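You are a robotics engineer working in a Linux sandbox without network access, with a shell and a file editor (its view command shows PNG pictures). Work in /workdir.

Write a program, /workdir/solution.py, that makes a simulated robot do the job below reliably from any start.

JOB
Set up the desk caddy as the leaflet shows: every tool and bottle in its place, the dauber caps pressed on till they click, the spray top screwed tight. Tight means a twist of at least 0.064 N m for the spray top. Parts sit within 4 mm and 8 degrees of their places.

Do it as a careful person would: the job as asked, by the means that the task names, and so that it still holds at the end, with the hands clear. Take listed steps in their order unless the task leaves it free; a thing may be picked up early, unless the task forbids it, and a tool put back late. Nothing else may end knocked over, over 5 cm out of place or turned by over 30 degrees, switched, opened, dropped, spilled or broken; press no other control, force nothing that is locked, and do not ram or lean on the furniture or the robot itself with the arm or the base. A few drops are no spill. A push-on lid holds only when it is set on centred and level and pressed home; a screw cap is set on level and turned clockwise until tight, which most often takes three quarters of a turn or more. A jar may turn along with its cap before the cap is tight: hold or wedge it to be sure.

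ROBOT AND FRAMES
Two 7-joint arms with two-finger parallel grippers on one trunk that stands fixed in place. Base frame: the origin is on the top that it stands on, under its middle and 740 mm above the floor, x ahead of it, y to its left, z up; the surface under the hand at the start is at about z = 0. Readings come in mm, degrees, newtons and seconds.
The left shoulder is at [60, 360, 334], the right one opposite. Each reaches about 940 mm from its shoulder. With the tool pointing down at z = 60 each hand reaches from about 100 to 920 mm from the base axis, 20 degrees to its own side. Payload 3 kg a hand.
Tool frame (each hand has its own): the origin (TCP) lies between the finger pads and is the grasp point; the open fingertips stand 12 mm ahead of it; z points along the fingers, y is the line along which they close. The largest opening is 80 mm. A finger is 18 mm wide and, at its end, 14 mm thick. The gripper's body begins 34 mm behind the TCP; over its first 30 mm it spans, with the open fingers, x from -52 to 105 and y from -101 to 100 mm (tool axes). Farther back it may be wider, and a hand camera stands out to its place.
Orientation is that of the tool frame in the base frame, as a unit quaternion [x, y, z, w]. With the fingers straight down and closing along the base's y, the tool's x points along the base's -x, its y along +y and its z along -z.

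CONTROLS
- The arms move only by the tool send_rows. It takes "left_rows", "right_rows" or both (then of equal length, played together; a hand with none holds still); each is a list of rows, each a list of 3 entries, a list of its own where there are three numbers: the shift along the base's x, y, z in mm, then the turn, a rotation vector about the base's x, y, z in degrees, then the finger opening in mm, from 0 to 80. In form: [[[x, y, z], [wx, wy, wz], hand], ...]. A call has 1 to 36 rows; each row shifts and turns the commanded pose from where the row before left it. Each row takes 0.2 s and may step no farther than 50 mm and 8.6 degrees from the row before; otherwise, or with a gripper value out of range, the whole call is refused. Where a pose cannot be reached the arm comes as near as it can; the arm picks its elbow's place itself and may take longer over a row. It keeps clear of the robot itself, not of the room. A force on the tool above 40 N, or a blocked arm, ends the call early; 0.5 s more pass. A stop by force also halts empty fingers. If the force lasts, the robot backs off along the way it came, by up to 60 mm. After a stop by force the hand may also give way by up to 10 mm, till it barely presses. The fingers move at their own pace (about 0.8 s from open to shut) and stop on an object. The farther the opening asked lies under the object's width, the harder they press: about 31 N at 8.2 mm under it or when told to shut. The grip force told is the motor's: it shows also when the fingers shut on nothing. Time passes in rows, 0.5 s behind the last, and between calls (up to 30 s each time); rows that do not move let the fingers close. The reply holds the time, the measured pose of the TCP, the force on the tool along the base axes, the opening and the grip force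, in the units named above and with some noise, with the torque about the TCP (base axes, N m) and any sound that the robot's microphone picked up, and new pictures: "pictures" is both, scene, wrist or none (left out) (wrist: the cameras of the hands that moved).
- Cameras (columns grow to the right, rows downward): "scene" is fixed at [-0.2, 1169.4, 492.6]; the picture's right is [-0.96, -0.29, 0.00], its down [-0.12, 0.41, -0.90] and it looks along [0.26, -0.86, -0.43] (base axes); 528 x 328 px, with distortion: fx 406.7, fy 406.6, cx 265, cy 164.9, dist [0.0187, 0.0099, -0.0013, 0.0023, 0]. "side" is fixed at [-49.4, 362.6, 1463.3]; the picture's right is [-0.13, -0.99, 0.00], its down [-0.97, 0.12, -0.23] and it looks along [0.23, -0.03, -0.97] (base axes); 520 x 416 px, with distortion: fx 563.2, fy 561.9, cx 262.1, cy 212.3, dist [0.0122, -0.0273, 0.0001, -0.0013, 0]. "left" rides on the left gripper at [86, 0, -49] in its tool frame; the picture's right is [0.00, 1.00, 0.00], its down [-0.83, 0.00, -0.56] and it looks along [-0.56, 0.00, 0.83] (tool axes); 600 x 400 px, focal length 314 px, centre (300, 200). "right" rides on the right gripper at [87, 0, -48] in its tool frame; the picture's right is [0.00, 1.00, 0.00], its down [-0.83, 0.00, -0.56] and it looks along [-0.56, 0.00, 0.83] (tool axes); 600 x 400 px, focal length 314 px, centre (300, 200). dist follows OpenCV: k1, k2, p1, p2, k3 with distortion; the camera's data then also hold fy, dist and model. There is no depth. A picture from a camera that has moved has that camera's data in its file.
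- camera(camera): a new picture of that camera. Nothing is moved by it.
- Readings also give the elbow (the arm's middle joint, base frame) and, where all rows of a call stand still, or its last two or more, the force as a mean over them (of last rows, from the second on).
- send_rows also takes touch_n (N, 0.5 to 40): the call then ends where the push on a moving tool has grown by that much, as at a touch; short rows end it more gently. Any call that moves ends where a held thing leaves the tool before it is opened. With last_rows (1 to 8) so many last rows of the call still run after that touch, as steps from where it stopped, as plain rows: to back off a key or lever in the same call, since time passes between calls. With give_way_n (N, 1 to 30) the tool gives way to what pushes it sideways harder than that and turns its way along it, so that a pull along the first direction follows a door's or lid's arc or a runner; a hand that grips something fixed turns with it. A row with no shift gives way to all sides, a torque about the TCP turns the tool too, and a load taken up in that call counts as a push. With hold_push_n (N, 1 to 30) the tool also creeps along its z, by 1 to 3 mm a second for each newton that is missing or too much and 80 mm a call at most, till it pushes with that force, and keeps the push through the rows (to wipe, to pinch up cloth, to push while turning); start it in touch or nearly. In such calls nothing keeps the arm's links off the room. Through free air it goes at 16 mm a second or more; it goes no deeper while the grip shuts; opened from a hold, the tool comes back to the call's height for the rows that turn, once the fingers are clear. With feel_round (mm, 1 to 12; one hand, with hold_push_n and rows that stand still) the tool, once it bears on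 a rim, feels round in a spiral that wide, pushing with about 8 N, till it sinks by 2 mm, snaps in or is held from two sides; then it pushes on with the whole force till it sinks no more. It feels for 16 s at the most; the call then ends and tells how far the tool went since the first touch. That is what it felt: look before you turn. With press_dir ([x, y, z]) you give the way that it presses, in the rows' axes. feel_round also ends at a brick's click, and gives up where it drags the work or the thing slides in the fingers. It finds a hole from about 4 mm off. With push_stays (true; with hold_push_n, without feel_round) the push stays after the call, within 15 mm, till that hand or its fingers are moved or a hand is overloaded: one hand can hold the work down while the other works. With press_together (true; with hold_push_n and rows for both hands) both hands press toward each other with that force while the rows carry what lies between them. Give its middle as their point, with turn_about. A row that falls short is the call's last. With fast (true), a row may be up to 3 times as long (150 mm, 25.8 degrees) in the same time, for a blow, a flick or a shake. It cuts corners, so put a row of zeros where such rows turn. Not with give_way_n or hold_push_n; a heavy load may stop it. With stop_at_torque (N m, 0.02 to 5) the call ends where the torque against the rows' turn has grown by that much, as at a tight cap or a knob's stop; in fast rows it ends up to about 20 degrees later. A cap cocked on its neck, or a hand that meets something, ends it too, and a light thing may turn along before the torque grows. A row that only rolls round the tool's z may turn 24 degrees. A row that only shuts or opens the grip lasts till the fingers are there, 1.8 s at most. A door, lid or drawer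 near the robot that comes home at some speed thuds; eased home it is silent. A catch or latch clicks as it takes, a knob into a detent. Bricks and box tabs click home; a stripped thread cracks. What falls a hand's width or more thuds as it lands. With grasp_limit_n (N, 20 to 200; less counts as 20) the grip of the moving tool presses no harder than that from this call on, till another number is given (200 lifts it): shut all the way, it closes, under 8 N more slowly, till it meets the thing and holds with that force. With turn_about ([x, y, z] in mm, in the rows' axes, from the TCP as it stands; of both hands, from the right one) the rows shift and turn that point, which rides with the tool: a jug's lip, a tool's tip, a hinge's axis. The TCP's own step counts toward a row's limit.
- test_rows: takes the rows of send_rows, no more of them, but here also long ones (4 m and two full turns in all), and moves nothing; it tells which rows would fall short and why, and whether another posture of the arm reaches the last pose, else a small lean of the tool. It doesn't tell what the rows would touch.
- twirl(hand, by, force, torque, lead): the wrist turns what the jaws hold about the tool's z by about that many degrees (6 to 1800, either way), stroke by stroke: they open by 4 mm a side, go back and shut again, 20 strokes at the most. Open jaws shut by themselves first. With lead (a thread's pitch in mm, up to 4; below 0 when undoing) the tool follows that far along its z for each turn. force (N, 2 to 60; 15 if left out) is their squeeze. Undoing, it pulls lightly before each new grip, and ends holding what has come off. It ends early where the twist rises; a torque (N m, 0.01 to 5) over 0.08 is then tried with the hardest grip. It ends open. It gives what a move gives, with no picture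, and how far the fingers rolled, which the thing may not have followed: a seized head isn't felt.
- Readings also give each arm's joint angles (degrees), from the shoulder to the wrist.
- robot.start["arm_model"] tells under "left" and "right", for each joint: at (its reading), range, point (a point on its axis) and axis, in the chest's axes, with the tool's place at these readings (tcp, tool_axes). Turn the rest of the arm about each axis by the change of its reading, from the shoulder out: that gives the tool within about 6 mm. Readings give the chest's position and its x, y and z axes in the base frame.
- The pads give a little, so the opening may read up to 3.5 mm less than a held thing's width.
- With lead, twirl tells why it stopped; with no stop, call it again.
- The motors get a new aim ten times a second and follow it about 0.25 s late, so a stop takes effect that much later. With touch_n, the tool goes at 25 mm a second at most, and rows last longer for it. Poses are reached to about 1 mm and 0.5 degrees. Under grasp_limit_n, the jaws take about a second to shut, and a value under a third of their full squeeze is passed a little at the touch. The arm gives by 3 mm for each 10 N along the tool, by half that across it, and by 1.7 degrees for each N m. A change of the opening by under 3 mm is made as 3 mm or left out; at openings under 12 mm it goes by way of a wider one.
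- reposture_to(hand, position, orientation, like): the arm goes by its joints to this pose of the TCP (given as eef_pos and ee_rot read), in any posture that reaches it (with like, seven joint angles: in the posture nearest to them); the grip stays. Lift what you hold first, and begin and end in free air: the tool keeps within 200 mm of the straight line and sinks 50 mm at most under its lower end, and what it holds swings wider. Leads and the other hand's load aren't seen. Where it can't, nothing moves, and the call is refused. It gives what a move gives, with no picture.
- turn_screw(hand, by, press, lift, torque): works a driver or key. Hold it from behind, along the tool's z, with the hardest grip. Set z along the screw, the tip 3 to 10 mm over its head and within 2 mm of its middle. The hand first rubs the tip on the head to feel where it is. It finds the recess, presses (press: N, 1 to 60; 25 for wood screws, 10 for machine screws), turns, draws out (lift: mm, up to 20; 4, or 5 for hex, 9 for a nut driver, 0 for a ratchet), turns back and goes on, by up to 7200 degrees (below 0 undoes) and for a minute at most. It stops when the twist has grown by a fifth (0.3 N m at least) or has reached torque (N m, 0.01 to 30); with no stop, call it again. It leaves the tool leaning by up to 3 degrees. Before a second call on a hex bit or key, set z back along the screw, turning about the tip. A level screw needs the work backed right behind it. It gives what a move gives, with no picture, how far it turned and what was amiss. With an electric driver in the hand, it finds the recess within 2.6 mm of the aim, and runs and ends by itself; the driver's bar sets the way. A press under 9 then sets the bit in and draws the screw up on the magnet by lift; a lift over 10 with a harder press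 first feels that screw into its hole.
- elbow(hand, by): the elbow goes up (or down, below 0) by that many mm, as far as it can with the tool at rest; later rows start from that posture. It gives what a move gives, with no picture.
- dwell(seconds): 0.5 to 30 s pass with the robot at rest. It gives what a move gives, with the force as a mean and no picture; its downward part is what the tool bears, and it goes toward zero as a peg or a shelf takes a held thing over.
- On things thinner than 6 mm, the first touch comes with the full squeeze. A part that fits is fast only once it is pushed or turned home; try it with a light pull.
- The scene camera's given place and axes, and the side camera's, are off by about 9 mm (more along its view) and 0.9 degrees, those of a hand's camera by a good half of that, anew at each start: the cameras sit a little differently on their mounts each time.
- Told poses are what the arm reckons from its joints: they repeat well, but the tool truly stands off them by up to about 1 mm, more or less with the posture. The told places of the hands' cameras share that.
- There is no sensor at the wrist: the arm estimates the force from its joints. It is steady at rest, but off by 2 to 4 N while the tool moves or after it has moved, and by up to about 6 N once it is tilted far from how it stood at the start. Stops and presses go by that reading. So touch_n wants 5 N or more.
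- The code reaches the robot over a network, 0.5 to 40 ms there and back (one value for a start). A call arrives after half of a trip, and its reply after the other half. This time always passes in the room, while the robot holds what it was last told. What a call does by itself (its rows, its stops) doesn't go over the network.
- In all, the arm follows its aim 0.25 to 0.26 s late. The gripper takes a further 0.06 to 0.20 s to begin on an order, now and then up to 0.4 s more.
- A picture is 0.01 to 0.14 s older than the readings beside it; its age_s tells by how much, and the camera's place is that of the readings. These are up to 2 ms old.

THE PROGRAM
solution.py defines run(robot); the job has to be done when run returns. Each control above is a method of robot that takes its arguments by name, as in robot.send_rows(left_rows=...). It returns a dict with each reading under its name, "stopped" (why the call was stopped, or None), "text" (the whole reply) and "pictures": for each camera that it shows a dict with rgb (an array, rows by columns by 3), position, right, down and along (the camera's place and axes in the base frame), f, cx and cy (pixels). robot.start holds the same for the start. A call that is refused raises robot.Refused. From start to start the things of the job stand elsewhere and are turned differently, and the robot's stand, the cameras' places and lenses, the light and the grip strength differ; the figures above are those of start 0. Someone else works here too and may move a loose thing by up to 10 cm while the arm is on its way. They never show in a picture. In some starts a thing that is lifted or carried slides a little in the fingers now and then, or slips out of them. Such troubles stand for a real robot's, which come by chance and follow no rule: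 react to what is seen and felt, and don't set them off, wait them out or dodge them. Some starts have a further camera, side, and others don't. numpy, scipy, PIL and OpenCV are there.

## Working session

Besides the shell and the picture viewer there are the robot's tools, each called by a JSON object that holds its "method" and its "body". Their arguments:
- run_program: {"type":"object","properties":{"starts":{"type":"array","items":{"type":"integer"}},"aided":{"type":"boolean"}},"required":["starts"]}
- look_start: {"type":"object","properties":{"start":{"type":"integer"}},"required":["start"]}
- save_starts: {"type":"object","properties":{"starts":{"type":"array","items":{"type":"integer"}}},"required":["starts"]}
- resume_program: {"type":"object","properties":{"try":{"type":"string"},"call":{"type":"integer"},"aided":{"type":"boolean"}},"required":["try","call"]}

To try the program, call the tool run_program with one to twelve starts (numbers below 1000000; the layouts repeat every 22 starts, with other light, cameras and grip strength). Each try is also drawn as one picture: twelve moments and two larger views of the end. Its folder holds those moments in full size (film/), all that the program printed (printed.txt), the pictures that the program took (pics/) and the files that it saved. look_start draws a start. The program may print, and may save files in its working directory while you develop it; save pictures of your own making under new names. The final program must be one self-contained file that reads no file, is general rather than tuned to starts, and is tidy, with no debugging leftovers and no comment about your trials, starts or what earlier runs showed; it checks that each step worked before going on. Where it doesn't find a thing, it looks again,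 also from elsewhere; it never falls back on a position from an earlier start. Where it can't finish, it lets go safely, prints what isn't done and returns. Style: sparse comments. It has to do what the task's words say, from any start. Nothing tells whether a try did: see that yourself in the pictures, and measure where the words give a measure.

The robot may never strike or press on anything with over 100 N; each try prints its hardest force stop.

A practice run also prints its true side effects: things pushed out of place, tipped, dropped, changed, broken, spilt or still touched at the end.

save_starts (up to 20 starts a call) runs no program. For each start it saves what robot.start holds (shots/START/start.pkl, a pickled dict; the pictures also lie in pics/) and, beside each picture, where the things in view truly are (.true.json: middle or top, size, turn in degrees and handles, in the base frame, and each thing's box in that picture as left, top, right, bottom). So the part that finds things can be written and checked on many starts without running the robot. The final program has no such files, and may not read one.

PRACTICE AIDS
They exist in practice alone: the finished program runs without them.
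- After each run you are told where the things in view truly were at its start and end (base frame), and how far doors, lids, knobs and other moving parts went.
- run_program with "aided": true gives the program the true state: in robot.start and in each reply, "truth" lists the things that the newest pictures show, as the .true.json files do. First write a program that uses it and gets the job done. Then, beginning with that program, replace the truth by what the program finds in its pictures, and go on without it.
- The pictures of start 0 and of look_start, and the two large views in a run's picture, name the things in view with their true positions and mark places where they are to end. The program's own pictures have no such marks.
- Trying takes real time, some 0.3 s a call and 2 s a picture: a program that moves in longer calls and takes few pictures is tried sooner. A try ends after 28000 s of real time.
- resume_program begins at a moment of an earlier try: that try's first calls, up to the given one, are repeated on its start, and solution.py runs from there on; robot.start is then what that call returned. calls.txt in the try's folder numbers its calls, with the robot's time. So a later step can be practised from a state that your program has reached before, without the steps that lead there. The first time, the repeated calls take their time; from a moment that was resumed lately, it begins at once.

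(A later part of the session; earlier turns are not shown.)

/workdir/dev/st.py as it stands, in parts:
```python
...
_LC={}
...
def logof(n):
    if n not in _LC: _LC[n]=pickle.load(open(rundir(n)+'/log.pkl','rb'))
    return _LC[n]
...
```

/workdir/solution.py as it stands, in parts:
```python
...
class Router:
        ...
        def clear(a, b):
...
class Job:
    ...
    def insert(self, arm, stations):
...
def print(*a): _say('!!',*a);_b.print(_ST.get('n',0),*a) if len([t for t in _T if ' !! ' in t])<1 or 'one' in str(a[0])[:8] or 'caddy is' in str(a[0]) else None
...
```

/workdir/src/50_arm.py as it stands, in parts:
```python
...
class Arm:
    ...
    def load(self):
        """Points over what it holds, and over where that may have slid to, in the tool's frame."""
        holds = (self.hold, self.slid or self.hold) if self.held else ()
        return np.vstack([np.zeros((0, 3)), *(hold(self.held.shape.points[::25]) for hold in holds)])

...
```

{"method": "run_program", "body": {"starts": [310,311,313,314,315,317,320,322,324,328,329,330], "aided": true}}

```text
start 310: the program ran to its end; ended at 744 s after 902 calls; force stops 0; side effects: none; picture: runs/037_start310/film.png
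truly, at the start (base frame, mm): desk caddy middle [308.0, 130.0, 15.0], turned -90.0 degrees; spotted cup middle [477.0, 229.0, 39.0], turned -61.0 degrees; dome brush middle [98.0, -17.0, 28.0], turned -123.0 degrees; caddy divider middle [458.0, 20.0, 44.0], turned -82.0 degrees; pocket ruler middle [293.0, 466.0, 16.0], turned 155.0 degrees; paper creaser middle [376.0, 438.0, 17.0], turned 155.0 degrees; black dauber middle [217.0, -103.0, 39.0], turned -46.0 degrees; teal dauber middle [452.0, -178.0, 39.0], turned -15.0 degrees; pink dauber middle [158.0, -239.0, 39.0], turned 130.0 degrees; spritz bottle middle [52.0, -155.0, 40.0], turned 114.0 degrees; mini mister middle [449.0, -84.0, 41.0], turned 50.0 degrees; stamp scrubber middle [595.0, -186.0, 31.0], turned 40.0 degrees; mop brush middle [249.0, 479.0, 20.0], turned 155.0 degrees; glue pen middle [339.0, 460.0, 20.0], turned 155.0 degrees; detail brush middle [414.0, 412.0, 19.0], turned 155.0 degrees; dauber cap middle [393.0, -126.0, 10.0], turned -35.0 degrees
truly, at the end (base frame, mm): desk caddy middle [308.0, 130.0, 15.0], turned -90.0 degrees; spotted cup middle [477.0, 229.0, 39.0], turned -61.0 degrees; dome brush middle [98.0, -17.0, 28.0], turned -123.0 degrees; caddy divider middle [308.0, 150.0, 46.0], turned 0.0 degrees; pocket ruler middle [293.0, 466.0, 16.0], turned 155.0 degrees; paper creaser middle [376.0, 438.0, 17.0], turned 155.0 degrees; black dauber middle [351.0, 115.0, 45.0], turned 29.0 degrees; teal dauber middle [350.0, 65.0, 45.0], turned -17.0 degrees; pink dauber middle [350.0, 15.0, 45.0], turned -5.0 degrees; spritz bottle middle [52.0, -155.0, 40.0], turned 114.0 degrees; mini mister middle [449.0, -84.0, 41.0], turned 50.0 degrees; stamp scrubber middle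 [595.0, -186.0, 31.0], turned 40.0 degrees; mop brush middle [249.0, 479.0, 20.0], turned 155.0 degrees; glue pen middle [339.0, 460.0, 20.0], turned 155.0 degrees; detail brush middle [414.0, 412.0, 19.0], turned 155.0 degrees; dauber cap middle [350.0, 15.0, 80.0], turned -81.0 degrees
CRASH RecursionError('maximum recursion depth exceeded')

start 311: the program did not end by itself; ended at 113 s after 63 calls; force stops 0; side effects: none; picture: runs/037_start311/film.png
truly, at the start (base frame, mm): desk caddy middle [323.0, 143.0, 15.0], turned -95.0 degrees; spotted cup middle [598.0, 391.0, 39.0], turned 138.0 degrees; dome brush middle [304.0, -95.0, 28.0], turned 55.0 degrees; caddy divider middle [470.0, 20.0, 44.0], turned -97.0 degrees; pocket ruler middle [366.0, 443.0, 16.0], turned 165.0 degrees; paper creaser middle [454.0, 430.0, 17.0], turned 165.0 degrees; black dauber middle [487.0, -236.0, 39.0], turned 23.0 degrees; teal dauber middle [184.0, -18.0, 39.0], turned 93.0 degrees; pink dauber middle [448.0, -145.0, 39.0], turned 163.0 degrees; spritz bottle middle [68.0, -160.0, 40.0], turned 94.0 degrees; mini mister middle [215.0, -125.0, 41.0], turned 42.0 degrees; stamp scrubber middle [253.0, -212.0, 31.0], turned 161.0 degrees; mop brush middle [321.0, 447.0, 20.0], turned 165.0 degrees; glue pen middle [413.0, 445.0, 20.0], turned 165.0 degrees; detail brush middle [496.0, 411.0, 19.0], turned 165.0 degrees; dauber cap middle [157.0, 168.0, 10.0], turned 170.0 degrees
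truly, at the end (base frame, mm): desk caddy middle [323.0, 143.0, 15.0], turned -95.0 degrees; spotted cup middle [598.0, 391.0, 39.0], turned 138.0 degrees; dome brush middle [304.0, -95.0, 28.0], turned 55.0 degrees; caddy divider middle [470.0, 20.0, 44.0], turned -97.0 degrees; pocket ruler middle [366.0, 443.0, 16.0], turned 165.0 degrees; paper creaser middle [454.0, 430.0, 17.0], turned 165.0 degrees; black dauber middle [487.0, -236.0, 39.0], turned 23.0 degrees; teal dauber middle [184.0, -18.0, 39.0], turned 93.0 degrees; pink dauber middle [448.0, -145.0, 39.0], turned 163.0 degrees; spritz bottle middle [68.0, -160.0, 40.0], turned 94.0 degrees; mini mister middle [215.0, -125.0, 41.0], turned 42.0 degrees; stamp scrubber middle [253.0, -212.0, 31.0], turned 161.0 degrees; mop brush middle [321.0, 447.0, 20.0], turned 165.0 degrees; glue pen middle [413.0, 445.0, 20.0], turned 165.0 degrees; detail brush middle [496.0, 411.0, 19.0], turned 165.0 degrees; dauber cap middle [157.0, 168.0, 10.0], turned 170.0 degrees

start 313: the program did not end by itself; ended at 107 s after 59 calls; force stops 0; side effects: none; picture: runs/037_start313/film.png
truly, at the start (base frame, mm): desk caddy middle [318.0, 140.0, 15.0], turned -92.0 degrees; spotted cup middle [116.0, 183.0, 39.0], turned -44.0 degrees; dome brush middle [330.0, -67.0, 28.0], turned -20.0 degrees; caddy divider middle [443.0, 90.0, 44.0], turned -92.0 degrees; pocket ruler middle [304.0, 433.0, 16.0], turned 177.0 degrees; paper creaser middle [393.0, 439.0, 17.0], turned 177.0 degrees; black dauber middle [328.0, -181.0, 39.0], turned 1.0 degrees; teal dauber middle [424.0, -80.0, 39.0], turned -75.0 degrees; pink dauber middle [614.0, -107.0, 39.0], turned 57.0 degrees;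 spritz bottle middle [195.0, 30.0, 40.0], turned 127.0 degrees; mini mister middle [497.0, -154.0, 41.0], turned -14.0 degrees; stamp scrubber middle [164.0, -221.0, 31.0], turned -81.0 degrees; mop brush middle [259.0, 428.0, 20.0], turned 177.0 degrees; glue pen middle [350.0, 445.0, 20.0], turned 177.0 degrees; detail brush middle [437.0, 429.0, 19.0], turned 177.0 degrees; dauber cap middle [363.0, -238.0, 10.0], turned -39.0 degrees
truly, at the end (base frame, mm): desk caddy middle [318.0, 140.0, 15.0], turned -92.0 degrees; spotted cup middle [116.0, 183.0, 39.0], turned -44.0 degrees; dome brush middle [330.0, -67.0, 28.0], turned -20.0 degrees; caddy divider middle [443.0, 90.0, 44.0], turned -92.0 degrees; pocket ruler middle [304.0, 433.0, 16.0], turned 177.0 degrees; paper creaser middle [393.0, 439.0, 17.0], turned 177.0 degrees; black dauber middle [328.0, -181.0, 39.0], turned 1.0 degrees; teal dauber middle [424.0, -80.0, 39.0], turned -75.0 degrees; pink dauber middle [614.0, -107.0, 39.0], turned 57.0 degrees; spritz bottle middle [195.0, 30.0, 40.0], turned 127.0 degrees; mini mister middle [497.0, -154.0, 41.0], turned -14.0 degrees; stamp scrubber middle [164.0, -221.0, 31.0], turned -81.0 degrees; mop brush middle [259.0, 428.0, 20.0], turned 177.0 degrees; glue pen middle [350.0, 445.0, 20.0], turned 177.0 degrees; detail brush middle [437.0, 429.0, 19.0], turned 177.0 degrees; dauber cap middle [363.0, -238.0, 10.0], turned -39.0 degrees

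start 314: the program ran to its end; ended at 783 s after 1572 calls; force stops 0; side effects: none; picture: runs/037_start314/film.png
truly, at the start (base frame, mm): desk caddy middle [308.0, 228.0, 15.0], turned -105.0 degrees; spotted cup middle [483.0, 303.0, 39.0], turned -110.0 degrees; dome brush middle [237.0, -10.0, 28.0], turned -140.0 degrees; caddy divider middle [458.0, 160.0, 44.0], turned -90.0 degrees; pocket ruler middle [379.0, 537.0, 16.0], turned 172.0 degrees; paper creaser middle [467.0, 534.0, 17.0], turned 172.0 degrees; black dauber middle [510.0, 170.0, 39.0], turned 178.0 degrees; teal dauber middle [250.0, -108.0, 39.0], turned 5.0 degrees; pink dauber middle [397.0, -87.0, 39.0], turned 16.0 degrees; spritz bottle middle [554.0, -21.0, 40.0], turned -118.0 degrees; mini mister middle [331.0, -22.0, 41.0], turned -166.0 degrees; stamp scrubber middle [633.0, -76.0, 31.0], turned -97.0 degrees; mop brush middle [333.0, 536.0, 20.0], turned 172.0 degrees; glue pen middle [425.0, 544.0, 20.0], turned 172.0 degrees; detail brush middle [511.0, 520.0, 19.0], turned 172.0 degrees; dauber cap middle [31.0, 133.0, 10.0], turned -87.0 degrees
truly, at the end (base frame, mm): desk caddy middle [308.0, 228.0, 15.0], turned -105.0 degrees; spotted cup middle [483.0, 303.0, 39.0], turned -110.0 degrees; dome brush middle [237.0, -10.0, 28.0], turned -140.0 degrees; caddy divider middle [314.0, 247.0, 46.0], turned 165.0 degrees; pocket ruler middle [379.0, 537.0, 16.0], turned 172.0 degrees; paper creaser middle [467.0, 534.0, 17.0], turned 172.0 degrees; black dauber middle [345.0, 201.0, 45.0], turned -120.0 degrees; teal dauber middle [331.0, 153.0, 45.0], turned 177.0 degrees; pink dauber middle [319.0, 106.0, 45.0], turned 60.0 degrees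; spritz bottle middle [265.0, 222.0, 46.0], turned -73.0 degrees; mini mister middle [253.0, 175.0, 47.0], turned -167.0 degrees; stamp scrubber middle [240.0, 126.0, 37.0], turned -81.0 degrees; mop brush middle [333.0, 536.0, 20.0], turned 172.0 degrees; glue pen middle [425.0, 544.0, 20.0], turned 172.0 degrees; detail brush middle [511.0, 520.0, 19.0], turned 172.0 degrees; dauber cap middle [331.0, 153.0, 80.0], turned -88.0 degrees
CRASH RecursionError('maximum recursion depth exceeded')

start 315: the program did not end by itself; ended at 114 s after 60 calls; force stops 0; side effects: none; picture: runs/037_start315/film.png
truly, at the start (base frame, mm): desk caddy middle [329.0, 39.0, 15.0], turned -95.0 degrees; spotted cup middle [485.0, 165.0, 39.0], turned -105.0 degrees; dome brush middle [146.0, -172.0, 28.0], turned 178.0 degrees; caddy divider middle [467.0, 21.0, 44.0], turned -87.0 degrees; pocket ruler middle [305.0, 352.0, 16.0], turned 169.0 degrees; paper creaser middle [393.0, 345.0, 17.0], turned 169.0 degrees; black dauber middle [478.0, -377.0, 39.0], turned -170.0 degrees; teal dauber middle [377.0, -177.0, 39.0], turned 176.0 degrees; pink dauber middle [422.0, -333.0, 39.0], turned -7.0 degrees; spritz bottle middle [149.0, -1.0, 40.0], turned 169.0 degrees; mini mister middle [393.0, -267.0, 41.0], turned 113.0 degrees; stamp scrubber middle [439.0, -211.0, 31.0], turned -48.0 degrees; mop brush middle [259.0, 353.0, 20.0], turned 169.0 degrees; glue pen middle [352.0, 357.0, 20.0], turned 169.0 degrees; detail brush middle [436.0, 329.0, 19.0], turned 169.0 degrees; dauber cap middle [153.0, 90.0, 10.0], turned 124.0 degrees
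truly, at the end (base frame, mm): desk caddy middle [329.0, 39.0, 15.0], turned -95.0 degrees; spotted cup middle [485.0, 165.0, 39.0], turned -105.0 degrees; dome brush middle [146.0, -172.0, 28.0], turned 178.0 degrees; caddy divider middle [467.0, 21.0, 44.0], turned -87.0 degrees; pocket ruler middle [305.0, 352.0, 16.0], turned 169.0 degrees; paper creaser middle [393.0, 345.0, 17.0], turned 169.0 degrees; black dauber middle [478.0, -377.0, 39.0], turned -170.0 degrees; teal dauber middle [377.0, -177.0, 39.0], turned 176.0 degrees; pink dauber middle [422.0, -333.0, 39.0], turned -7.0 degrees; spritz bottle middle [149.0, -1.0, 40.0], turned 169.0 degrees; mini mister middle [393.0, -267.0, 41.0], turned 113.0 degrees; stamp scrubber middle [439.0, -211.0, 31.0], turned -48.0 degrees; mop brush middle [259.0, 353.0, 20.0], turned 169.0 degrees; glue pen middle [352.0, 357.0, 20.0], turned 169.0 degrees; detail brush middle [436.0, 329.0, 19.0], turned 169.0 degrees; dauber cap middle [153.0, 90.0, 10.0], turned 124.0 degrees

start 317: the program ran to its end; ended at 1456 s after 802 calls; force stops 0; side effects: none; picture: runs/037_start317/film.png
truly, at the start (base frame, mm): desk caddy middle [308.0, 230.0, 15.0], turned -90.0 degrees; spotted cup middle [602.0, 489.0, 39.0], turned -107.0 degrees; dome brush middle [450.0, 229.0, 28.0], turned 142.0 degrees; caddy divider middle [442.0, 62.0, 44.0], turned -106.0 degrees; pocket ruler middle [346.0, 522.0, 16.0], turned 163.0 degrees; paper creaser middle [433.0, 506.0, 17.0], turned 163.0 degrees; black dauber middle [341.0, 32.0, 39.0], turned -20.0 degrees; teal dauber middle [453.0, -82.0, 39.0], turned 22.0 degrees; pink dauber middle [151.0, -168.0, 39.0], turned 25.0 degrees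; spritz bottle middle [155.0, 119.0, 40.0], turned -62.0 degrees; mini mister middle [254.0, 21.0, 41.0], turned -61.0 degrees; stamp scrubber middle [297.0, -70.0, 31.0], turned -82.0 degrees; mop brush middle [301.0, 528.0, 20.0], turned 163.0 degrees; glue pen middle [393.0, 522.0, 20.0], turned 163.0 degrees; detail brush middle [474.0, 485.0, 19.0], turned 163.0 degrees; dauber cap middle [169.0, -97.0, 10.0], turned -63.0 degrees
truly, at the end (base frame, mm): desk caddy middle [309.0, 231.0, 15.0], turned -90.0 degrees; spotted cup middle [347.0, 334.0, 45.0], turned -90.0 degrees; dome brush middle [268.0, 340.0, 34.0], turned 52.0 degrees; caddy divider middle [309.0, 251.0, 46.0], turned 180.0 degrees; pocket ruler middle [250.0, 283.0, 81.0], turned -90.0 degrees; paper creaser middle [286.0, 283.0, 71.0], turned -90.0 degrees; black dauber middle [351.0, 215.0, 45.0], turned 66.0 degrees; teal dauber middle [351.0, 165.0, 45.0], turned 58.0 degrees; pink dauber middle [351.0, 114.0, 45.0], turned -140.0 degrees; spritz bottle middle [270.0, 215.0, 46.0], turned -34.0 degrees; mini mister middle [269.0, 166.0, 47.0], turned -61.0 degrees; stamp scrubber middle [268.0, 114.0, 37.0], turned 134.0 degrees; mop brush middle [360.0, 314.0, 94.0], turned 78.0 degrees; glue pen middle [335.0, 314.0, 73.0], turned 151.0 degrees; detail brush middle [347.0, 337.0, 85.0], turned 128.0 degrees; dauber cap middle [351.0, 165.0, 80.0], turned -78.0 degrees
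802 The caddy is set up.

start 320: the program ran to its end; ended at 1411 s after 761 calls; force stops 0; side effects: none; picture: runs/037_start320/film.png
truly, at the start (base frame, mm): desk caddy middle [299.0, 87.0, 15.0], turned -89.0 degrees; spotted cup middle [433.0, 179.0, 39.0], turned -72.0 degrees; dome brush middle [559.0, -195.0, 28.0], turned 40.0 degrees; caddy divider middle [466.0, -48.0, 44.0], turned -109.0 degrees; pocket ruler middle [321.0, 372.0, 16.0], turned -165.0 degrees; paper creaser middle [403.0, 404.0, 17.0], turned -165.0 degrees; black dauber middle [460.0, -248.0, 39.0], turned -45.0 degrees; teal dauber middle [112.0, -99.0, 39.0], turned 107.0 degrees; pink dauber middle [205.0, -235.0, 39.0], turned 154.0 degrees; spritz bottle middle [381.0, -109.0, 40.0], turned -45.0 degrees; mini mister middle [318.0, -98.0, 41.0], turned 46.0 degrees; stamp scrubber middle [83.0, -38.0, 31.0], turned 33.0 degrees; mop brush middle [279.0, 354.0, 20.0], turned -165.0 degrees; glue pen middle [361.0, 397.0, 20.0], turned -165.0 degrees; detail brush middle [449.0, 408.0, 19.0], turned -165.0 degrees; dauber cap middle [122.0, -167.0, 10.0], turned 93.0 degrees
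truly, at the end (base frame, mm): desk caddy middle [298.0, 86.0, 15.0], turned -89.0 degrees; spotted cup middle [334.0, 190.0, 45.0], turned -89.0 degrees; dome brush middle [254.0, 192.0, 34.0], turned -110.0 degrees; caddy divider middle [297.0, 106.0, 46.0], turned -179.0 degrees; pocket ruler middle [237.0, 137.0, 81.0], turned -89.0 degrees; paper creaser middle [273.0, 137.0, 71.0], turned -90.0 degrees; black dauber middle [341.0, 70.0, 45.0], turned 50.0 degrees; teal dauber middle [340.0, 21.0, 45.0], turned 125.0 degrees; pink dauber middle [342.0, -30.0, 45.0], turned 154.0 degrees; spritz bottle middle [257.0, 69.0, 46.0], turned -148.0 degrees; mini mister middle [258.0, 19.0, 47.0], turned 46.0 degrees; stamp scrubber middle [259.0, -31.0, 37.0], turned -42.0 degrees; mop brush middle [347.0, 170.0, 94.0], turned 73.0 degrees; glue pen middle [321.0, 169.0, 73.0], turned 122.0 degrees; detail brush middle [333.0, 193.0, 85.0], turned 131.0 degrees; dauber cap middle [340.0, 21.0, 80.0], turned 93.0 degrees
761 The caddy is set up.

start 322: the program did not end by itself; ended at 117 s after 61 calls; force stops 0; side effects: none; picture: runs/037_start322/film.png
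truly, at the start (base frame, mm): desk caddy middle [313.0, 327.0, 15.0], turned -89.0 degrees; spotted cup middle [520.0, 654.0, 39.0], turned -123.0 degrees; dome brush middle [424.0, 39.0, 28.0], turned -85.0 degrees; caddy divider middle [441.0, 180.0, 44.0], turned -99.0 degrees; pocket ruler middle [254.0, 640.0, 16.0], turned 171.0 degrees; paper creaser middle [343.0, 635.0, 17.0], turned 171.0 degrees; black dauber middle [506.0, -19.0, 39.0], turned 178.0 degrees; teal dauber middle [454.0, 388.0, 39.0], turned 74.0 degrees; pink dauber middle [224.0, 23.0, 39.0], turned 102.0 degrees; spritz bottle middle [86.0, 136.0, 40.0], turned -17.0 degrees; mini mister middle [269.0, -43.0, 41.0], turned 163.0 degrees; stamp scrubber middle [180.0, 208.0, 31.0], turned 60.0 degrees; mop brush middle [209.0, 640.0, 20.0], turned 170.0 degrees; glue pen middle [301.0, 646.0, 20.0], turned 171.0 degrees; detail brush middle [386.0, 620.0, 19.0], turned 171.0 degrees; dauber cap middle [214.0, 130.0, 10.0], turned 2.0 degrees
truly, at the end (base frame, mm): desk caddy middle [313.0, 327.0, 15.0], turned -89.0 degrees; spotted cup middle [520.0, 654.0, 39.0], turned -123.0 degrees; dome brush middle [424.0, 39.0, 28.0], turned -85.0 degrees; caddy divider middle [441.0, 180.0, 44.0], turned -99.0 degrees; pocket ruler middle [254.0, 640.0, 16.0], turned 171.0 degrees; paper creaser middle [343.0, 635.0, 17.0], turned 171.0 degrees; black dauber middle [506.0, -19.0, 39.0], turned 178.0 degrees; teal dauber middle [454.0, 388.0, 39.0], turned 74.0 degrees; pink dauber middle [224.0, 23.0, 39.0], turned 102.0 degrees; spritz bottle middle [86.0, 136.0, 40.0], turned -17.0 degrees; mini mister middle [269.0, -43.0, 41.0], turned 163.0 degrees; stamp scrubber middle [180.0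, 208.0, 31.0], turned 60.0 degrees; mop brush middle [209.0, 640.0, 20.0], turned 170.0 degrees; glue pen middle [301.0, 646.0, 20.0], turned 171.0 degrees; detail brush middle [386.0, 620.0, 19.0], turned 171.0 degrees; dauber cap middle [214.0, 130.0, 10.0], turned 2.0 degrees

start 324: the program ran to its end; ended at 1038 s after 1682 calls; force stops 0; side effects: caddy scrubber is still touched; picture: runs/037_start324/film.png
truly, at the start (base frame, mm): desk caddy middle [209.0, 118.0, 15.0], turned -173.0 degrees; spotted cup middle [439.0, 200.0, 39.0], turned -57.0 degrees; dome brush middle [453.0, -67.0, 28.0], turned 112.0 degrees; caddy divider middle [440.0, 56.0, 44.0], turned -78.0 degrees; pocket ruler middle [327.0, 431.0, 16.0], turned 166.0 degrees; paper creaser middle [415.0, 419.0, 17.0], turned 166.0 degrees; black dauber middle [549.0, -231.0, 39.0], turned -169.0 degrees; teal dauber middle [164.0, -62.0, 39.0], turned 118.0 degrees; pink dauber middle [180.0, -232.0, 39.0], turned 155.0 degrees; spritz bottle middle [492.0, -157.0, 40.0], turned -2.0 degrees; mini mister middle [326.0, -20.0, 41.0], turned 111.0 degrees; stamp scrubber middle [305.0, -119.0, 31.0], turned 42.0 degrees; mop brush middle [282.0, 435.0, 20.0], turned 166.0 degrees; glue pen middle [374.0, 433.0, 20.0], turned 166.0 degrees; detail brush middle [457.0, 401.0, 19.0], turned 166.0 degrees; dauber cap middle [243.0, -138.0, 10.0], turned -54.0 degrees
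truly, at the end (base frame, mm): desk caddy middle [209.0, 117.0, 15.0], turned -173.0 degrees; spotted cup middle [439.0, 200.0, 39.0], turned -57.0 degrees; dome brush middle [453.0, -67.0, 28.0], turned 112.0 degrees; caddy divider middle [229.0, 121.0, 46.0], turned 97.0 degrees; pocket ruler middle [327.0, 431.0, 16.0], turned 166.0 degrees; paper creaser middle [415.0, 419.0, 17.0], turned 166.0 degrees; black dauber middle [198.0, 74.0, 45.0], turned -73.0 degrees; teal dauber middle [149.0, 68.0, 45.0], turned 171.0 degrees; pink dauber middle [99.0, 61.0, 45.0], turned 69.0 degrees; spritz bottle middle [188.0, 154.0, 46.0], turned 125.0 degrees; mini mister middle [138.0, 148.0, 47.0], turned 88.0 degrees; stamp scrubber middle [90.0, 143.0, 86.0], turned 79.0 degrees; mop brush middle [282.0, 435.0, 20.0], turned 166.0 degrees; glue pen middle [374.0, 433.0, 20.0], turned 166.0 degrees; detail brush middle [457.0, 401.0, 19.0], turned 166.0 degrees; dauber cap middle [198.0, 74.0, 80.0], turned 110.0 degrees
CRASH RecursionError('maximum recursion depth exceeded')

start 328: the program ran to its end; ended at 1406 s after 1623 calls; force stops 0; side effects: none; picture: runs/037_start328/film.png
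truly, at the start (base frame, mm): desk caddy middle [333.0, 129.0, 15.0], turned -90.0 degrees; spotted cup middle [558.0, 447.0, 39.0], turned -126.0 degrees; dome brush middle [90.0, -57.0, 28.0], turned 116.0 degrees; caddy divider middle [471.0, 131.0, 44.0], turned -72.0 degrees; pocket ruler middle [315.0, 453.0, 16.0], turned 164.0 degrees; paper creaser middle [402.0, 439.0, 17.0], turned 164.0 degrees; black dauber middle [125.0, -169.0, 39.0], turned 176.0 degrees; teal dauber middle [285.0, -60.0, 39.0], turned 106.0 degrees; pink dauber middle [464.0, -55.0, 39.0], turned 89.0 degrees; spritz bottle middle [399.0, -94.0, 40.0], turned -94.0 degrees; mini mister middle [374.0, -181.0, 41.0], turned 27.0 degrees; stamp scrubber middle [276.0, -229.0, 31.0], turned -88.0 degrees; mop brush middle [269.0, 458.0, 20.0], turned 164.0 degrees; glue pen middle [362.0, 454.0, 20.0], turned 164.0 degrees; detail brush middle [443.0, 419.0, 19.0], turned 164.0 degrees; dauber cap middle [181.0, 50.0, 10.0], turned -161.0 degrees
truly, at the end (base frame, mm): desk caddy middle [335.0, 131.0, 15.0], turned -90.0 degrees; spotted cup middle [372.0, 233.0, 45.0], turned -91.0 degrees; dome brush middle [293.0, 237.0, 34.0], turned 178.0 degrees; caddy divider middle [335.0, 150.0, 46.0], turned -1.0 degrees; pocket ruler middle [317.0, 452.0, 16.0], turned 164.0 degrees; paper creaser middle [404.0, 438.0, 17.0], turned 164.0 degrees; black dauber middle [377.0, 114.0, 45.0], turned 11.0 degrees; teal dauber middle [376.0, 65.0, 45.0], turned 135.0 degrees; pink dauber middle [375.0, 14.0, 45.0], turned 148.0 degrees; spritz bottle middle [295.0, 114.0, 46.0], turned -159.0 degrees; mini mister middle [295.0, 64.0, 47.0], turned 42.0 degrees; stamp scrubber middle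 [293.0, 15.0, 37.0], turned -147.0 degrees; mop brush middle [274.0, 456.0, 20.0], turned 164.0 degrees; glue pen middle [359.0, 213.0, 73.0], turned 121.0 degrees; detail brush middle [372.0, 236.0, 85.0], turned 127.0 degrees; dauber cap middle [377.0, 114.0, 80.0], turned -176.0 degrees
CRASH RecursionError('maximum recursion depth exceeded')

start 329: the program ran to its end; ended at 981 s after 1617 calls; force stops 0; side effects: caddy scrubber is still touched; picture: runs/037_start329/film.png
truly, at the start (base frame, mm): desk caddy middle [301.0, -159.0, 15.0], turned -93.0 degrees; spotted cup middle [454.0, -59.0, 39.0], turned 143.0 degrees; dome brush middle [481.0, -479.0, 28.0], turned 3.0 degrees; caddy divider middle [467.0, -242.0, 44.0], turned -62.0 degrees; pocket ruler middle [194.0, 114.0, 16.0], turned 164.0 degrees; paper creaser middle [281.0, 98.0, 17.0], turned 164.0 degrees; black dauber middle [615.0, -433.0, 39.0], turned 141.0 degrees; teal dauber middle [503.0, -378.0, 39.0], turned -120.0 degrees; pink dauber middle [334.0, -379.0, 39.0], turned -7.0 degrees; spritz bottle middle [398.0, -354.0, 40.0], turned 29.0 degrees; mini mister middle [263.0, -347.0, 41.0], turned 148.0 degrees; stamp scrubber middle [101.0, -490.0, 31.0], turned 75.0 degrees; mop brush middle [149.0, 120.0, 20.0], turned 163.0 degrees; glue pen middle [241.0, 114.0, 20.0], turned 164.0 degrees; detail brush middle [323.0, 78.0, 19.0], turned 164.0 degrees; dauber cap middle [85.0, -223.0, 10.0], turned -76.0 degrees
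truly, at the end (base frame, mm): desk caddy middle [299.0, -160.0, 15.0], turned -94.0 degrees; spotted cup middle [454.0, -59.0, 39.0], turned 143.0 degrees; dome brush middle [481.0, -479.0, 28.0], turned 3.0 degrees; caddy divider middle [301.0, -141.0, 46.0], turned -4.0 degrees; pocket ruler middle [194.0, 114.0, 16.0], turned 164.0 degrees; paper creaser middle [281.0, 98.0, 17.0], turned 164.0 degrees; black dauber middle [615.0, -433.0, 39.0], turned 141.0 degrees; teal dauber middle [337.0, -229.0, 45.0], turned 72.0 degrees; pink dauber middle [334.0, -278.0, 45.0], turned 42.0 degrees; spritz bottle middle [259.0, -174.0, 46.0], turned -5.0 degrees; mini mister middle [256.0, -223.0, 47.0], turned -126.0 degrees; stamp scrubber middle [256.0, -273.0, 83.0], turned 178.0 degrees; mop brush middle [149.0, 120.0, 20.0], turned 163.0 degrees; glue pen middle [241.0, 114.0, 20.0], turned 164.0 degrees; detail brush middle [323.0, 78.0, 19.0], turned 164.0 degrees; dauber cap middle [85.0, -223.0, 10.0], turned -76.0 degrees
CRASH RecursionError('maximum recursion depth exceeded')

start 330: the program ran to its end; ended at 526 s after 1724 calls; force stops 0; side effects: caddy divider is still touched; picture: runs/037_start330/film.png
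truly, at the start (base frame, mm): desk caddy middle [320.0, 344.0, 15.0], turned -91.0 degrees; spotted cup middle [456.0, 462.0, 39.0], turned -85.0 degrees; dome brush middle [184.0, 210.0, 28.0], turned -17.0 degrees; caddy divider middle [444.0, 296.0, 44.0], turned -86.0 degrees; pocket ruler middle [256.0, 636.0, 16.0], turned 176.0 degrees; paper creaser middle [345.0, 639.0, 17.0], turned 176.0 degrees; black dauber middle [443.0, -27.0, 39.0], turned 28.0 degrees; teal dauber middle [500.0, 126.0, 39.0], turned -143.0 degrees; pink dauber middle [519.0, 32.0, 39.0], turned -134.0 degrees; spritz bottle middle [530.0, -115.0, 40.0], turned -2.0 degrees; mini mister middle [437.0, 168.0, 41.0], turned -65.0 degrees; stamp scrubber middle [340.0, 137.0, 31.0], turned 5.0 degrees; mop brush middle [211.0, 632.0, 20.0], turned 176.0 degrees; glue pen middle [302.0, 646.0, 20.0], turned 176.0 degrees; detail brush middle [389.0, 629.0, 19.0], turned 176.0 degrees; dauber cap middle [159.0, 444.0, 10.0], turned 11.0 degrees
truly, at the end (base frame, mm): desk caddy middle [320.0, 344.0, 15.0], turned -91.0 degrees; spotted cup middle [456.0, 462.0, 39.0], turned -85.0 degrees; dome brush middle [184.0, 210.0, 28.0], turned -17.0 degrees; caddy divider middle [321.0, 365.0, 94.0], turned 179.0 degrees; pocket ruler middle [256.0, 636.0, 16.0], turned 176.0 degrees; paper creaser middle [345.0, 639.0, 17.0], turned 176.0 degrees; black dauber middle [443.0, -27.0, 39.0], turned 28.0 degrees; teal dauber middle [500.0, 126.0, 39.0], turned -143.0 degrees; pink dauber middle [519.0, 32.0, 39.0], turned -134.0 degrees; spritz bottle middle [530.0, -115.0, 40.0], turned -2.0 degrees; mini mister middle [437.0, 168.0, 41.0], turned -65.0 degrees; stamp scrubber middle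 [340.0, 137.0, 31.0], turned 5.0 degrees; mop brush middle [211.0, 632.0, 20.0], turned 176.0 degrees; glue pen middle [302.0, 646.0, 20.0], turned 176.0 degrees; detail brush middle [389.0, 629.0, 19.0], turned 176.0 degrees; dauber cap middle [538.0, 640.0, 10.0], turned 40.0 degrees
CRASH RecursionError('maximum recursion depth exceeded')
```

```bash
cd /workdir && ls runs/037_start311 && tail -3 runs/037_start311/trace.txt | cut -c1-150; tail -5 runs/037_start311/printed.txt | cut -c1-300; for s in 310 314 324 328 329 330; do echo == $s; grep -v -E "  (find|sight|audit)" runs/037_start$s/trace.txt | awk '{k=$3 $4; if (k!=p) print; p=k}' | tail -45 | cut -c1-140 | grep -v -E "refused|  test" | head -4;  tail -60 runs/037_start$s/trace.txt | cut -c1-110 | head -3; done
```

```text
calls.txt
film
film.png
pics
printed.txt
solution.py
trace.txt
63 t113   find second cap [156.6 169.6   0. ] y-0.0 t0 0.82
63 t113   find third cap [386.6 -45.2   0. ] y-0.0 t0 0.81
63 t113   find spray top [ 368.1 -121.8   15. ] y96.8 t105 0.64
== 310
  File "solution.py", line 1267, in swing
    return piecemeal and self.swing_in_pieces(tool, posture)
                         ~~~~~~~~~~~~~~~~~~~~^^^^^^^^^^^^^^^
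  File "solution.py", line 1278, in swing_in_pieces
                         ~~~~~~~~~~~~~~~~~~~~^^^^^^^^^^^^^^^
  File "solution.py", line 1278, in swing_in_pieces
    return all(self.swing(*stop, piecemeal=True) for stop in stops)
== 314
  File "solution.py", line 1278, in <genexpr>
    return all(self.swing(*stop, piecemeal=True) for stop in stops)
               ~~~~~~~~~~^^^^^^^^^^^^^^^^^^^^^^^
  File "solution.py", line 1267, in swing
  File "solution.py", line 1267, in swing
    return piecemeal and self.swing_in_pieces(tool, posture)
                         ~~~~~~~~~~~~~~~~~~~~^^^^^^^^^^^^^^^
== 324
                         ~~~~~~~~~~~~~~~~~~~~^^^^^^^^^^^^^^^
  File "solution.py", line 1278, in swing_in_pieces
    return all(self.swing(*stop, piecemeal=True) for stop in stops)
  File "solution.py", line 1278, in <genexpr>
  File "solution.py", line 1278, in <genexpr>
    return all(self.swing(*stop, piecemeal=True) for stop in stops)
               ~~~~~~~~~~^^^^^^^^^^^^^^^^^^^^^^^
== 328
  File "solution.py", line 1267, in swing
    return piecemeal and self.swing_in_pieces(tool, posture)
                         ~~~~~~~~~~~~~~~~~~~~^^^^^^^^^^^^^^^
  File "solution.py", line 1278, in swing_in_pieces
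                         ~~~~~~~~~~~~~~~~~~~~^^^^^^^^^^^^^^^
  File "solution.py", line 1278, in swing_in_pieces
    return all(self.swing(*stop, piecemeal=True) for stop in stops)
== 329
                         ~~~~~~~~~~~~~~~~~~~~^^^^^^^^^^^^^^^
  File "solution.py", line 1278, in swing_in_pieces
    return all(self.swing(*stop, piecemeal=True) for stop in stops)
  File "solution.py", line 1278, in <genexpr>
  File "solution.py", line 1278, in <genexpr>
    return all(self.swing(*stop, piecemeal=True) for stop in stops)
               ~~~~~~~~~~^^^^^^^^^^^^^^^^^^^^^^^
== 330
                         ~~~~~~~~~~~~~~~~~~~~^^^^^^^^^^^^^^^
  File "solution.py", line 1278, in swing_in_pieces
    return all(self.swing(*stop, piecemeal=True) for stop in stops)
  File "solution.py", line 1278, in <genexpr>
  File "solution.py", line 1278, in <genexpr>
    return all(self.swing(*stop, piecemeal=True) for stop in stops)
               ~~~~~~~~~~^^^^^^^^^^^^^^^^^^^^^^^
```

```bash
cd /workdir && for s in 310 314 324 328 329 330; do echo == $s; grep -E 'File "solution.py"' runs/037_start$s/trace.txt | sed 's/.* in //' | grep -v -E '^(g|<genexpr>|swing|swing_in_pieces)$' | head -12 | tr '\n' ' '; echo; done; ls runs/037_start310; cat > /tmp/t1.py <<'EOF'
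import sys; sys.path.insert(0,'/workdir/dev')
from st import *
import st
np.set_printoptions(suppress=True,precision=0,linewidth=200)
for s in (310,324,330):
    L=logof('037_start%d'%s);print('==',s,len(L))
    ref=np.array(['refused' in x for x in L])
    i0=next(i for i in range(len(L)) if ref[i] and ref[i:i+40].sum()>=10)
    last={}
    for i,x in enumerate(L[:i0+12]):
        if 'call' in x and i>=i0-2:
            n,k=x['call'];h=k.get('hand') or ('left' if 'left_rows' in k else 'right')
            if n=='reposture_to': print(i,n,h,np.round(k['position']),np.round(k['like']),x.get('refused','OK')[:60],'| from',np.round(last[h+'_eef_pos']),np.round(last[h+'_joint angles']))
            else: print(i,n,h,len(k.get(h+'_rows',[])),'short' if 'fall short' in x.get('text','') else '')
        if 'left_eef_pos' in x: last=x
    st._LC.clear()
EOF
OMP_NUM_THREADS=1 python /tmp/t1.py; sed -n '/def hops/,/^$/p;/^def apart/,/^$/p' src/10_kin.py
```

```text
== 310
call call call call call call call call call call call call 
== 314
call call call call call call call call call call call call 
== 324
call call call call call call call call call call call call 
== 328
call call call call call call call call call call call call 
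== 329
call call call call call call call call call call call call 
== 330
call call call call call call call call call call call call 
calls.txt
film
film.png
log.pkl
pics
printed.txt
solution.py
trace.txt
== 310 903
251 send_rows left 1 
252 reposture_to left [536. 284. 292.] [ 18. -11.  -7. 138. -11.  48.  33.] OK | from [204. 755. 379.] [-67. -24.  -2. 136.  -1.  68.   1.]
253 reposture_to left [  52. -156.  200.] [103.   3. -11. 140. -22.  29.  65.] it found no way there; nothing moved | from [536. 283. 292.] [ 18. -11.  -6. 138. -12.  48.  33.]
254 reposture_to left [385. -24. 247.] [ 60.  -4.  -9. 139. -17.  38.  49.] OK | from [536. 283. 292.] [ 18. -11.  -6. 138. -12.  48.  33.]
255 reposture_to left [  52. -156.  200.] [103.   3. -11. 140. -22.  29.  65.] it found no way there; nothing moved | from [385. -25. 247.] [ 56.  -4.  -4. 139. -16.  39.  49.]
256 reposture_to left [ 232. -121.  223.] [ 79.  -0.  -7. 139. -19.  34.  57.] OK | from [385. -25. 247.] [ 56.  -4.  -4. 139. -16.  39.  49.]
257 reposture_to left [  52. -156.  200.] [103.   3. -11. 140. -22.  29.  65.] it found no way there; nothing moved | from [ 232. -121.  223.] [ 64.  -0.   8. 139. -19.  34.  57.]
258 reposture_to left [ 143. -147.  211.] [ 83.   1.  -2. 140. -21.  31.  61.] OK | from [ 232. -121.  223.] [ 64.  -0.   8. 139. -19.  34.  57.]
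259 reposture_to left [  52. -156.  200.] [103.   3. -11. 140. -22.  29.  65.] it found no way there; nothing moved | from [ 144. -146.  212.] [ 68.   1.  13. 140. -22.  31.  62.]
260 reposture_to left [  98. -153.  206.] [ 86.   2.   1. 140. -22.  30.  64.] it found no way there; nothing moved | from [ 144. -146.  212.] [ 68.   1.  13. 140. -22.  31.  62.]
261 reposture_to left [ 121. -150.  209.] [ 77.   2.   7. 140. -22.  31.  63.] OK | from [ 144. -146.  212.] [ 68.   1.  13. 140. -22.  31.  62.]
262 reposture_to left [  98. -153.  206.] [ 86.   2.   1. 140. -22.  30.  64.] it found no way there; nothing moved | from [ 121. -150.  209.] [ 70.   2.  15. 140. -22.  31.  63.]
263 reposture_to left [ 109. -152.  207.] [ 78.   2.   8. 140. -22.  30.  63.] OK | from [ 121. -150.  209.] [ 70.   2.  15. 140. -22.  31.  63.]
264 reposture_to left [  98. -153.  206.] [ 86.   2.   1. 140. -22.  30.  64.] it found no way there; nothing moved | from [ 110. -152.  207.] [ 70.   2.  16. 140. -22.  31.  64.]
== 324 1683
392 test_rows left 1 
393 send_rows left 1 
394 reposture_to left [317. 185. 277.] [  27.  -24.   -3.  150.   16.   78. -149.] it found no way there; nothing moved | from [204. 755. 380.] [-68. -24.  -2. 136.  -1.  68.   1.]
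395 reposture_to left [407. 479. 321.] [-21. -24.  -2. 143.   8.  73. -74.] it found no way there; nothing moved | from [204. 755. 380.] [-68. -24.  -2. 136.  -1.  68.   1.]
396 reposture_to left [340. 637. 348.] [-44. -24.  -2. 140.   4.  70. -37.] OK | from [204. 755. 380.] [-68. -24.  -2. 136.  -1.  68.   1.]
397 reposture_to left [407. 479. 321.] [-21. -24.  -2. 143.   8.  73. -74.] it found no way there; nothing moved | from [340. 637. 349.] [-44. -24.  -2. 140.   3.  70. -36.]
398 reposture_to left [383. 561. 335.] [-32. -24.  -2. 142.   5.  71. -55.] OK | from [340. 637. 349.] [-44. -24.  -2. 140.   3.  70. -36.]
399 reposture_to left [407. 479. 321.] [-21. -24.  -2. 143.   8.  73. -74.] it found no way there; nothing moved | from [383. 560. 335.] [-34. -24.  -1. 142.   6.  71. -56.]
400 test_rows left 1 
401 send_rows left 4 
402 reposture_to left [317. 185. 277.] [  27.  -24.   -3.  150.   16.   78. -149.] it found no way there; nothing moved | from [406. 479. 321.] [-27. -24.   3. 144.  10.  73. -76.]
403 reposture_to left [395. 317. 297.] [   0.  -24.    0.  147.   13.   75. -113.] it found no way there; nothing moved | from [406. 479. 321.] [-27. -24.   3. 144.  10.  73. -76.]
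404 reposture_to left [410. 396. 308.] [-13. -24.   2. 145.  12.  74. -95.] it found no way there; nothing moved | from [406. 479. 321.] [-27. -24.   3. 144.  10.  73. -76.]
405 test_rows left 1 
== 330 1725
94 test_rows left 1 
95 send_rows left 1 
96 reposture_to left [ 80. 791. 340.] [-86. -14.  -3. 130.   3.  75. -79.] it found no way there; nothing moved | from [-303.  570.  405.] [-141.  -25.   -8.  133.   -4.   72.    3.]
97 reposture_to left [-144.  734.  373.] [-114.  -19.   -5.  132.   -0.   73.  -38.] OK | from [-303.  570.  405.] [-141.  -25.   -8.  133.   -4.   72.    3.]
98 reposture_to left [ 80. 791. 340.] [-86. -14.  -3. 130.   3.  75. -79.] it found no way there; nothing moved | from [-144.  734.  373.] [-116.  -19.   -3.  132.    0.   73.  -38.]
99 reposture_to left [-36. 778. 357.] [-101.  -16.   -3.  131.    2.   74.  -59.] it found no way there; nothing moved | from [-144.  734.  373.] [-116.  -19.   -3.  132.    0.   73.  -38.]
100 reposture_to left [-92. 760. 365.] [-108.  -18.   -3.  132.    1.   74.  -48.] OK | from [-144.  734.  373.] [-116.  -19.   -3.  132.    0.   73.  -38.]
101 reposture_to left [-36. 778. 357.] [-101.  -16.   -3.  131.    2.   74.  -59.] it found no way there; nothing moved | from [-91. 760. 364.] [-106.  -18.   -5.  132.    0.   74.  -48.]
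102 test_rows left 1 
103 send_rows left 3 
104 reposture_to left [ 80. 791. 340.] [-86. -14.  -3. 130.   3.  75. -79.] it found no way there; nothing moved | from [-38. 778. 357.] [-103.  -16.   -1.  131.    2.   74.  -59.]
105 reposture_to left [ 21. 789. 349.] [-95. -15.  -2. 131.   3.  74. -69.] it found no way there; nothing moved | from [-38. 778. 357.] [-103.  -16.   -1.  131.    2.   74.  -59.]
106 test_rows left 1 
107 send_rows left 3 
def apart(a, b):
    """About how many mm the hand goes between two postures."""
    return norm((a - b) * (10, 10, 7, 7, 4, 4, 2))

    def hops(self, a, b):
        """The way by the joints from a to b, cut at (pose, posture) into pieces that keep near a straight line."""
        q = np.linspace(a, b, 9)
        p, R = self.tool(q)
        if norm(p - np.linspace(p[0], p[-1], 9)).max() < 170 and p[:, 2].min() > p[[0, -1], 2].min() - 35:
            return [(Pose(p[-1], R[-1]), b)]
        return self.hops(a, q[4]) + self.hops(q[4], b)
```

```bash
cd /workdir && cat > /tmp/t1.py <<'EOF'
import sys; sys.path.insert(0,'/workdir/dev')
from st import *
import st,pickle,glob
rows=[]
for d in sorted(glob.glob('/workdir/runs/03[67]_start*/log.pkl')):
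    n=d.split('/')[-2];L=logof(n);last=L[0];nref=0
    for i,x in enumerate(L):
        if 'call' in x and x['call'][0]=='reposture_to':
            k=x['call'][1];h=k['hand'];o='left' if h=='right' else 'right'
            nref=nref+1 if 'refused' in x else max(0,nref-.5)
            if nref>14: break
            rows.append(dict(run=n,i=i,h=h,ok='refused' not in x,why=x.get('refused',''),q0=np.array(last[h+'_joint angles']),q1=np.array(k['like']),p0=np.array(last[h+'_eef_pos']),p1=np.array(k['position']),quat=k['orientation'],
              qo=np.array(last[o+'_joint angles']),po=np.array(last[o+'_eef_pos']),w=last[h+'_width'],wo=last[o+'_width'],got=np.array(x.get(h+'_joint angles',np.zeros(7))),dt=x.get('clock',0)-last['clock'],held=x['world'] and x['world']['arms'][h][2],heldo=x['world'] and x['world']['arms'][o][2]))
        if 'left_eef_pos' in x: last=x
    st._LC.clear()
pickle.dump(rows,open('/workdir/dev/swings2.pkl','wb'))
EOF
OMP_NUM_THREADS=1 python /tmp/t1.py; cat > /tmp/t2.py <<'EOF'
import pickle,numpy as np,collections
np.set_printoptions(suppress=True,precision=0,linewidth=200)
R=pickle.load(open('/workdir/dev/swings2.pkl','rb'))
print(len(R),collections.Counter(r['why'][:50] for r in R))
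for ho in (False,True):
  for lo in range(-170,170,30):
    S=[r for r in R if lo<=r['q1'][6]<lo+30 and bool(r['heldo'])==ho]
    print('%d:%d/%d'%(lo,sum(not r['ok'] for r in S),len(S)),end=' ')
  print()
seen=set()
for r in R:
    key=(r['run'],r['i']//25)
    if r['run'].startswith('037') and not r['ok'] and key not in seen:
        seen.add(key);print(r['run'][-3:],r['i'],r['h'][0],r['p0'],r['q0'],'->',r['p1'],r['q1'],'|',r['po'],(r['held'] or '')[:4],'/',(r['heldo'] or '')[:4])
EOF
python /tmp/t2.py
```

```text
2004 Counter({'': 1796, 'it found no way there; nothing moved': 208})
-170:20/51 -140:14/55 -110:27/118 -80:10/102 -50:11/258 -20:10/541 10:23/244 40:29/113 70:1/24 100:0/5 130:0/0 160:0/0 
-170:2/24 -140:8/26 -110:10/25 -80:16/42 -50:13/60 -20:8/183 10:0/50 40:0/17 70:0/12 100:0/1 130:0/0 160:0/0 
310 87 l [514. 178. 264.] [  10.    6.    8.  119.    9.   76. -158.] -> [395. -30. 275.] [  -1.   26.   60.  105.  -22.   92. -175.] | [308. 149. 123.]  / divi
310 253 l [536. 283. 292.] [ 18. -11.  -6. 138. -12.  48.  33.] -> [  52. -156.  200.] [103.   3. -11. 140. -22.  29.  65.] | [ 203. -755.  380.]  / 
310 276 l [ 100. -152.  206.] [ 71.   2.  16. 140. -23.  31.  65.] -> [  98. -153.  206.] [ 86.   2.   1. 140. -22.  30.  64.] | [ 204. -755.  380.]  / 
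310 300 l [ 100. -152.  206.] [ 71.   2.  16. 140. -23.  31.  65.] -> [  98. -153.  206.] [ 86.   2.   1. 140. -22.  30.  64.] | [ 204. -755.  380.]  / 
314 272 l [511. 279. 329.] [ -5. -19.  17. 141.  -1.  51. -71.] -> [  58. -123.  275.] [  58.  -14.   35.  145.   -1.   35. -144.] | [ 204. -755.  380.]  / 
314 276 l [222. -89. 288.] [  40.  -16.   32.  144.   -0.   38. -126.] -> [  58. -123.  275.] [  58.  -14.   35.  145.   -1.   35. -144.] | [ 204. -755.  380.]  / 
314 302 l [  57. -124.  290.] [ 126.  -16.  -34.  144.  -27.   39. -125.] -> [  56. -123.  289.] [ 109.  -14.  -18.  144.  -20.   38. -130.] | [ 204. -755.  380.]  / 
317 595 l [302. 519. 105.] [ -61.  -10.   25.  171. -112.   15.  -31.] -> [363. 313. 323.] [  18.   -2.   -0.  127.  -12.  114. -191.] | [ 204. -755.  380.] mop  / 
317 603 r [ 538. -393.  363.] [-13. -16.   3. 134.  21.  58. -44.] -> [349.  83. 320.] [ 45.  -8.   6. 135.  42.  44. -89.] | [363. 313. 198.]  / mop 
320 701 l [478. 325. 218.] [  52.   -3.  -59.  139. -146.  -20.   58.] -> [314. -52. 314.] [ 76. -20. -19. 151. -57.  23.  28.] | [ 204. -756.  380.] rule / 
324 226 r [-153. -201.  147.] [ 128.  -14.   -1.  166. -143.  -10.    7.] -> [-246. -413.  628.] [136. -91.  22. 159. -90. -10. -25.] | [204. 755. 380.]  / 
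324 342 r [319.  -8. 220.] [ -4.  -2.  43. 141.  51.  65. -14.] -> [100.  62. 173.] [-16.  28.  97. 149. -42.  43.  62.] | [204. 755. 380.] thir / 
324 394 l [204. 755. 380.] [-68. -24.  -2. 136.  -1.  68.   1.] -> [317. 185. 277.] [  27.  -24.   -3.  150.   16.   78. -149.] | [ 91. 142.  92.]  / scru
324 402 l [406. 479. 321.] [-27. -24.   3. 144.  10.  73. -76.] -> [317. 185. 277.] [  27.  -24.   -3.  150.   16.   78. -149.] | [ 90. 142.  92.]  / scru
328 613 l [386. 514. 174.] [ -50.  -12.   38.  158.  -44.   46. -158.] -> [267. 448.  59.] [-115.  -16.   96.  169. -130.    5. -172.] | [ 204. -753.  380.]  / 
328 625 l [387. 508. 130.] [ -72.  -10.   57.  164.  -88.   30. -166.] -> [374. 495. 114.] [ -82.  -11.   67.  165.  -99.   23. -167.] | [ 204. -753.  380.]  / 
329 212 r [ 166. -557.   92.] [ -10.   12.  -61.  158. -150.  -20.  -98.] -> [ 241. -641.  260.] [ -30.  -26.  -48.  153. -153.  -22. -113.] | [202. 755. 381.] thir / 
329 332 r [-303. -571.  405.] [-142.  -25.   -7.  133.   -3.   72.    3.] -> [ 145. -741.  380.] [-76. -20.  -3. 131.   3.  84. -80.] | [ 255. -274.   93.]  / scru
329 351 r [-111. -728.  394.] [-124.  -23.    7.  132.    5.   78.  -42.] -> [-104. -731.  392.] [-109.  -23.   -5.  132.   -0.   78.  -39.] | [ 255. -274.   93.]  / scru
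330 96 l [-303.  570.  405.] [-141.  -25.   -8.  133.   -4.   72.    3.] -> [ 80. 791. 340.] [-86. -14.  -3. 130.   3.  75. -79.] | [320. 365. 122.]  / divi
330 101 l [-91. 760. 364.] [-106.  -18.   -5.  132.    0.   74.  -48.] -> [-36. 778. 357.] [-101.  -16.   -3.  131.    2.   74.  -59.] | [320. 365. 122.]  / divi
330 126 l [-111.  743.  370.] [-106.  -19.   -8.  132.   -2.   75.  -40.] -> [144. 768. 334.] [-76. -13.  -3. 130.   0.  78. -85.] | [320. 365. 122.]  / divi
```

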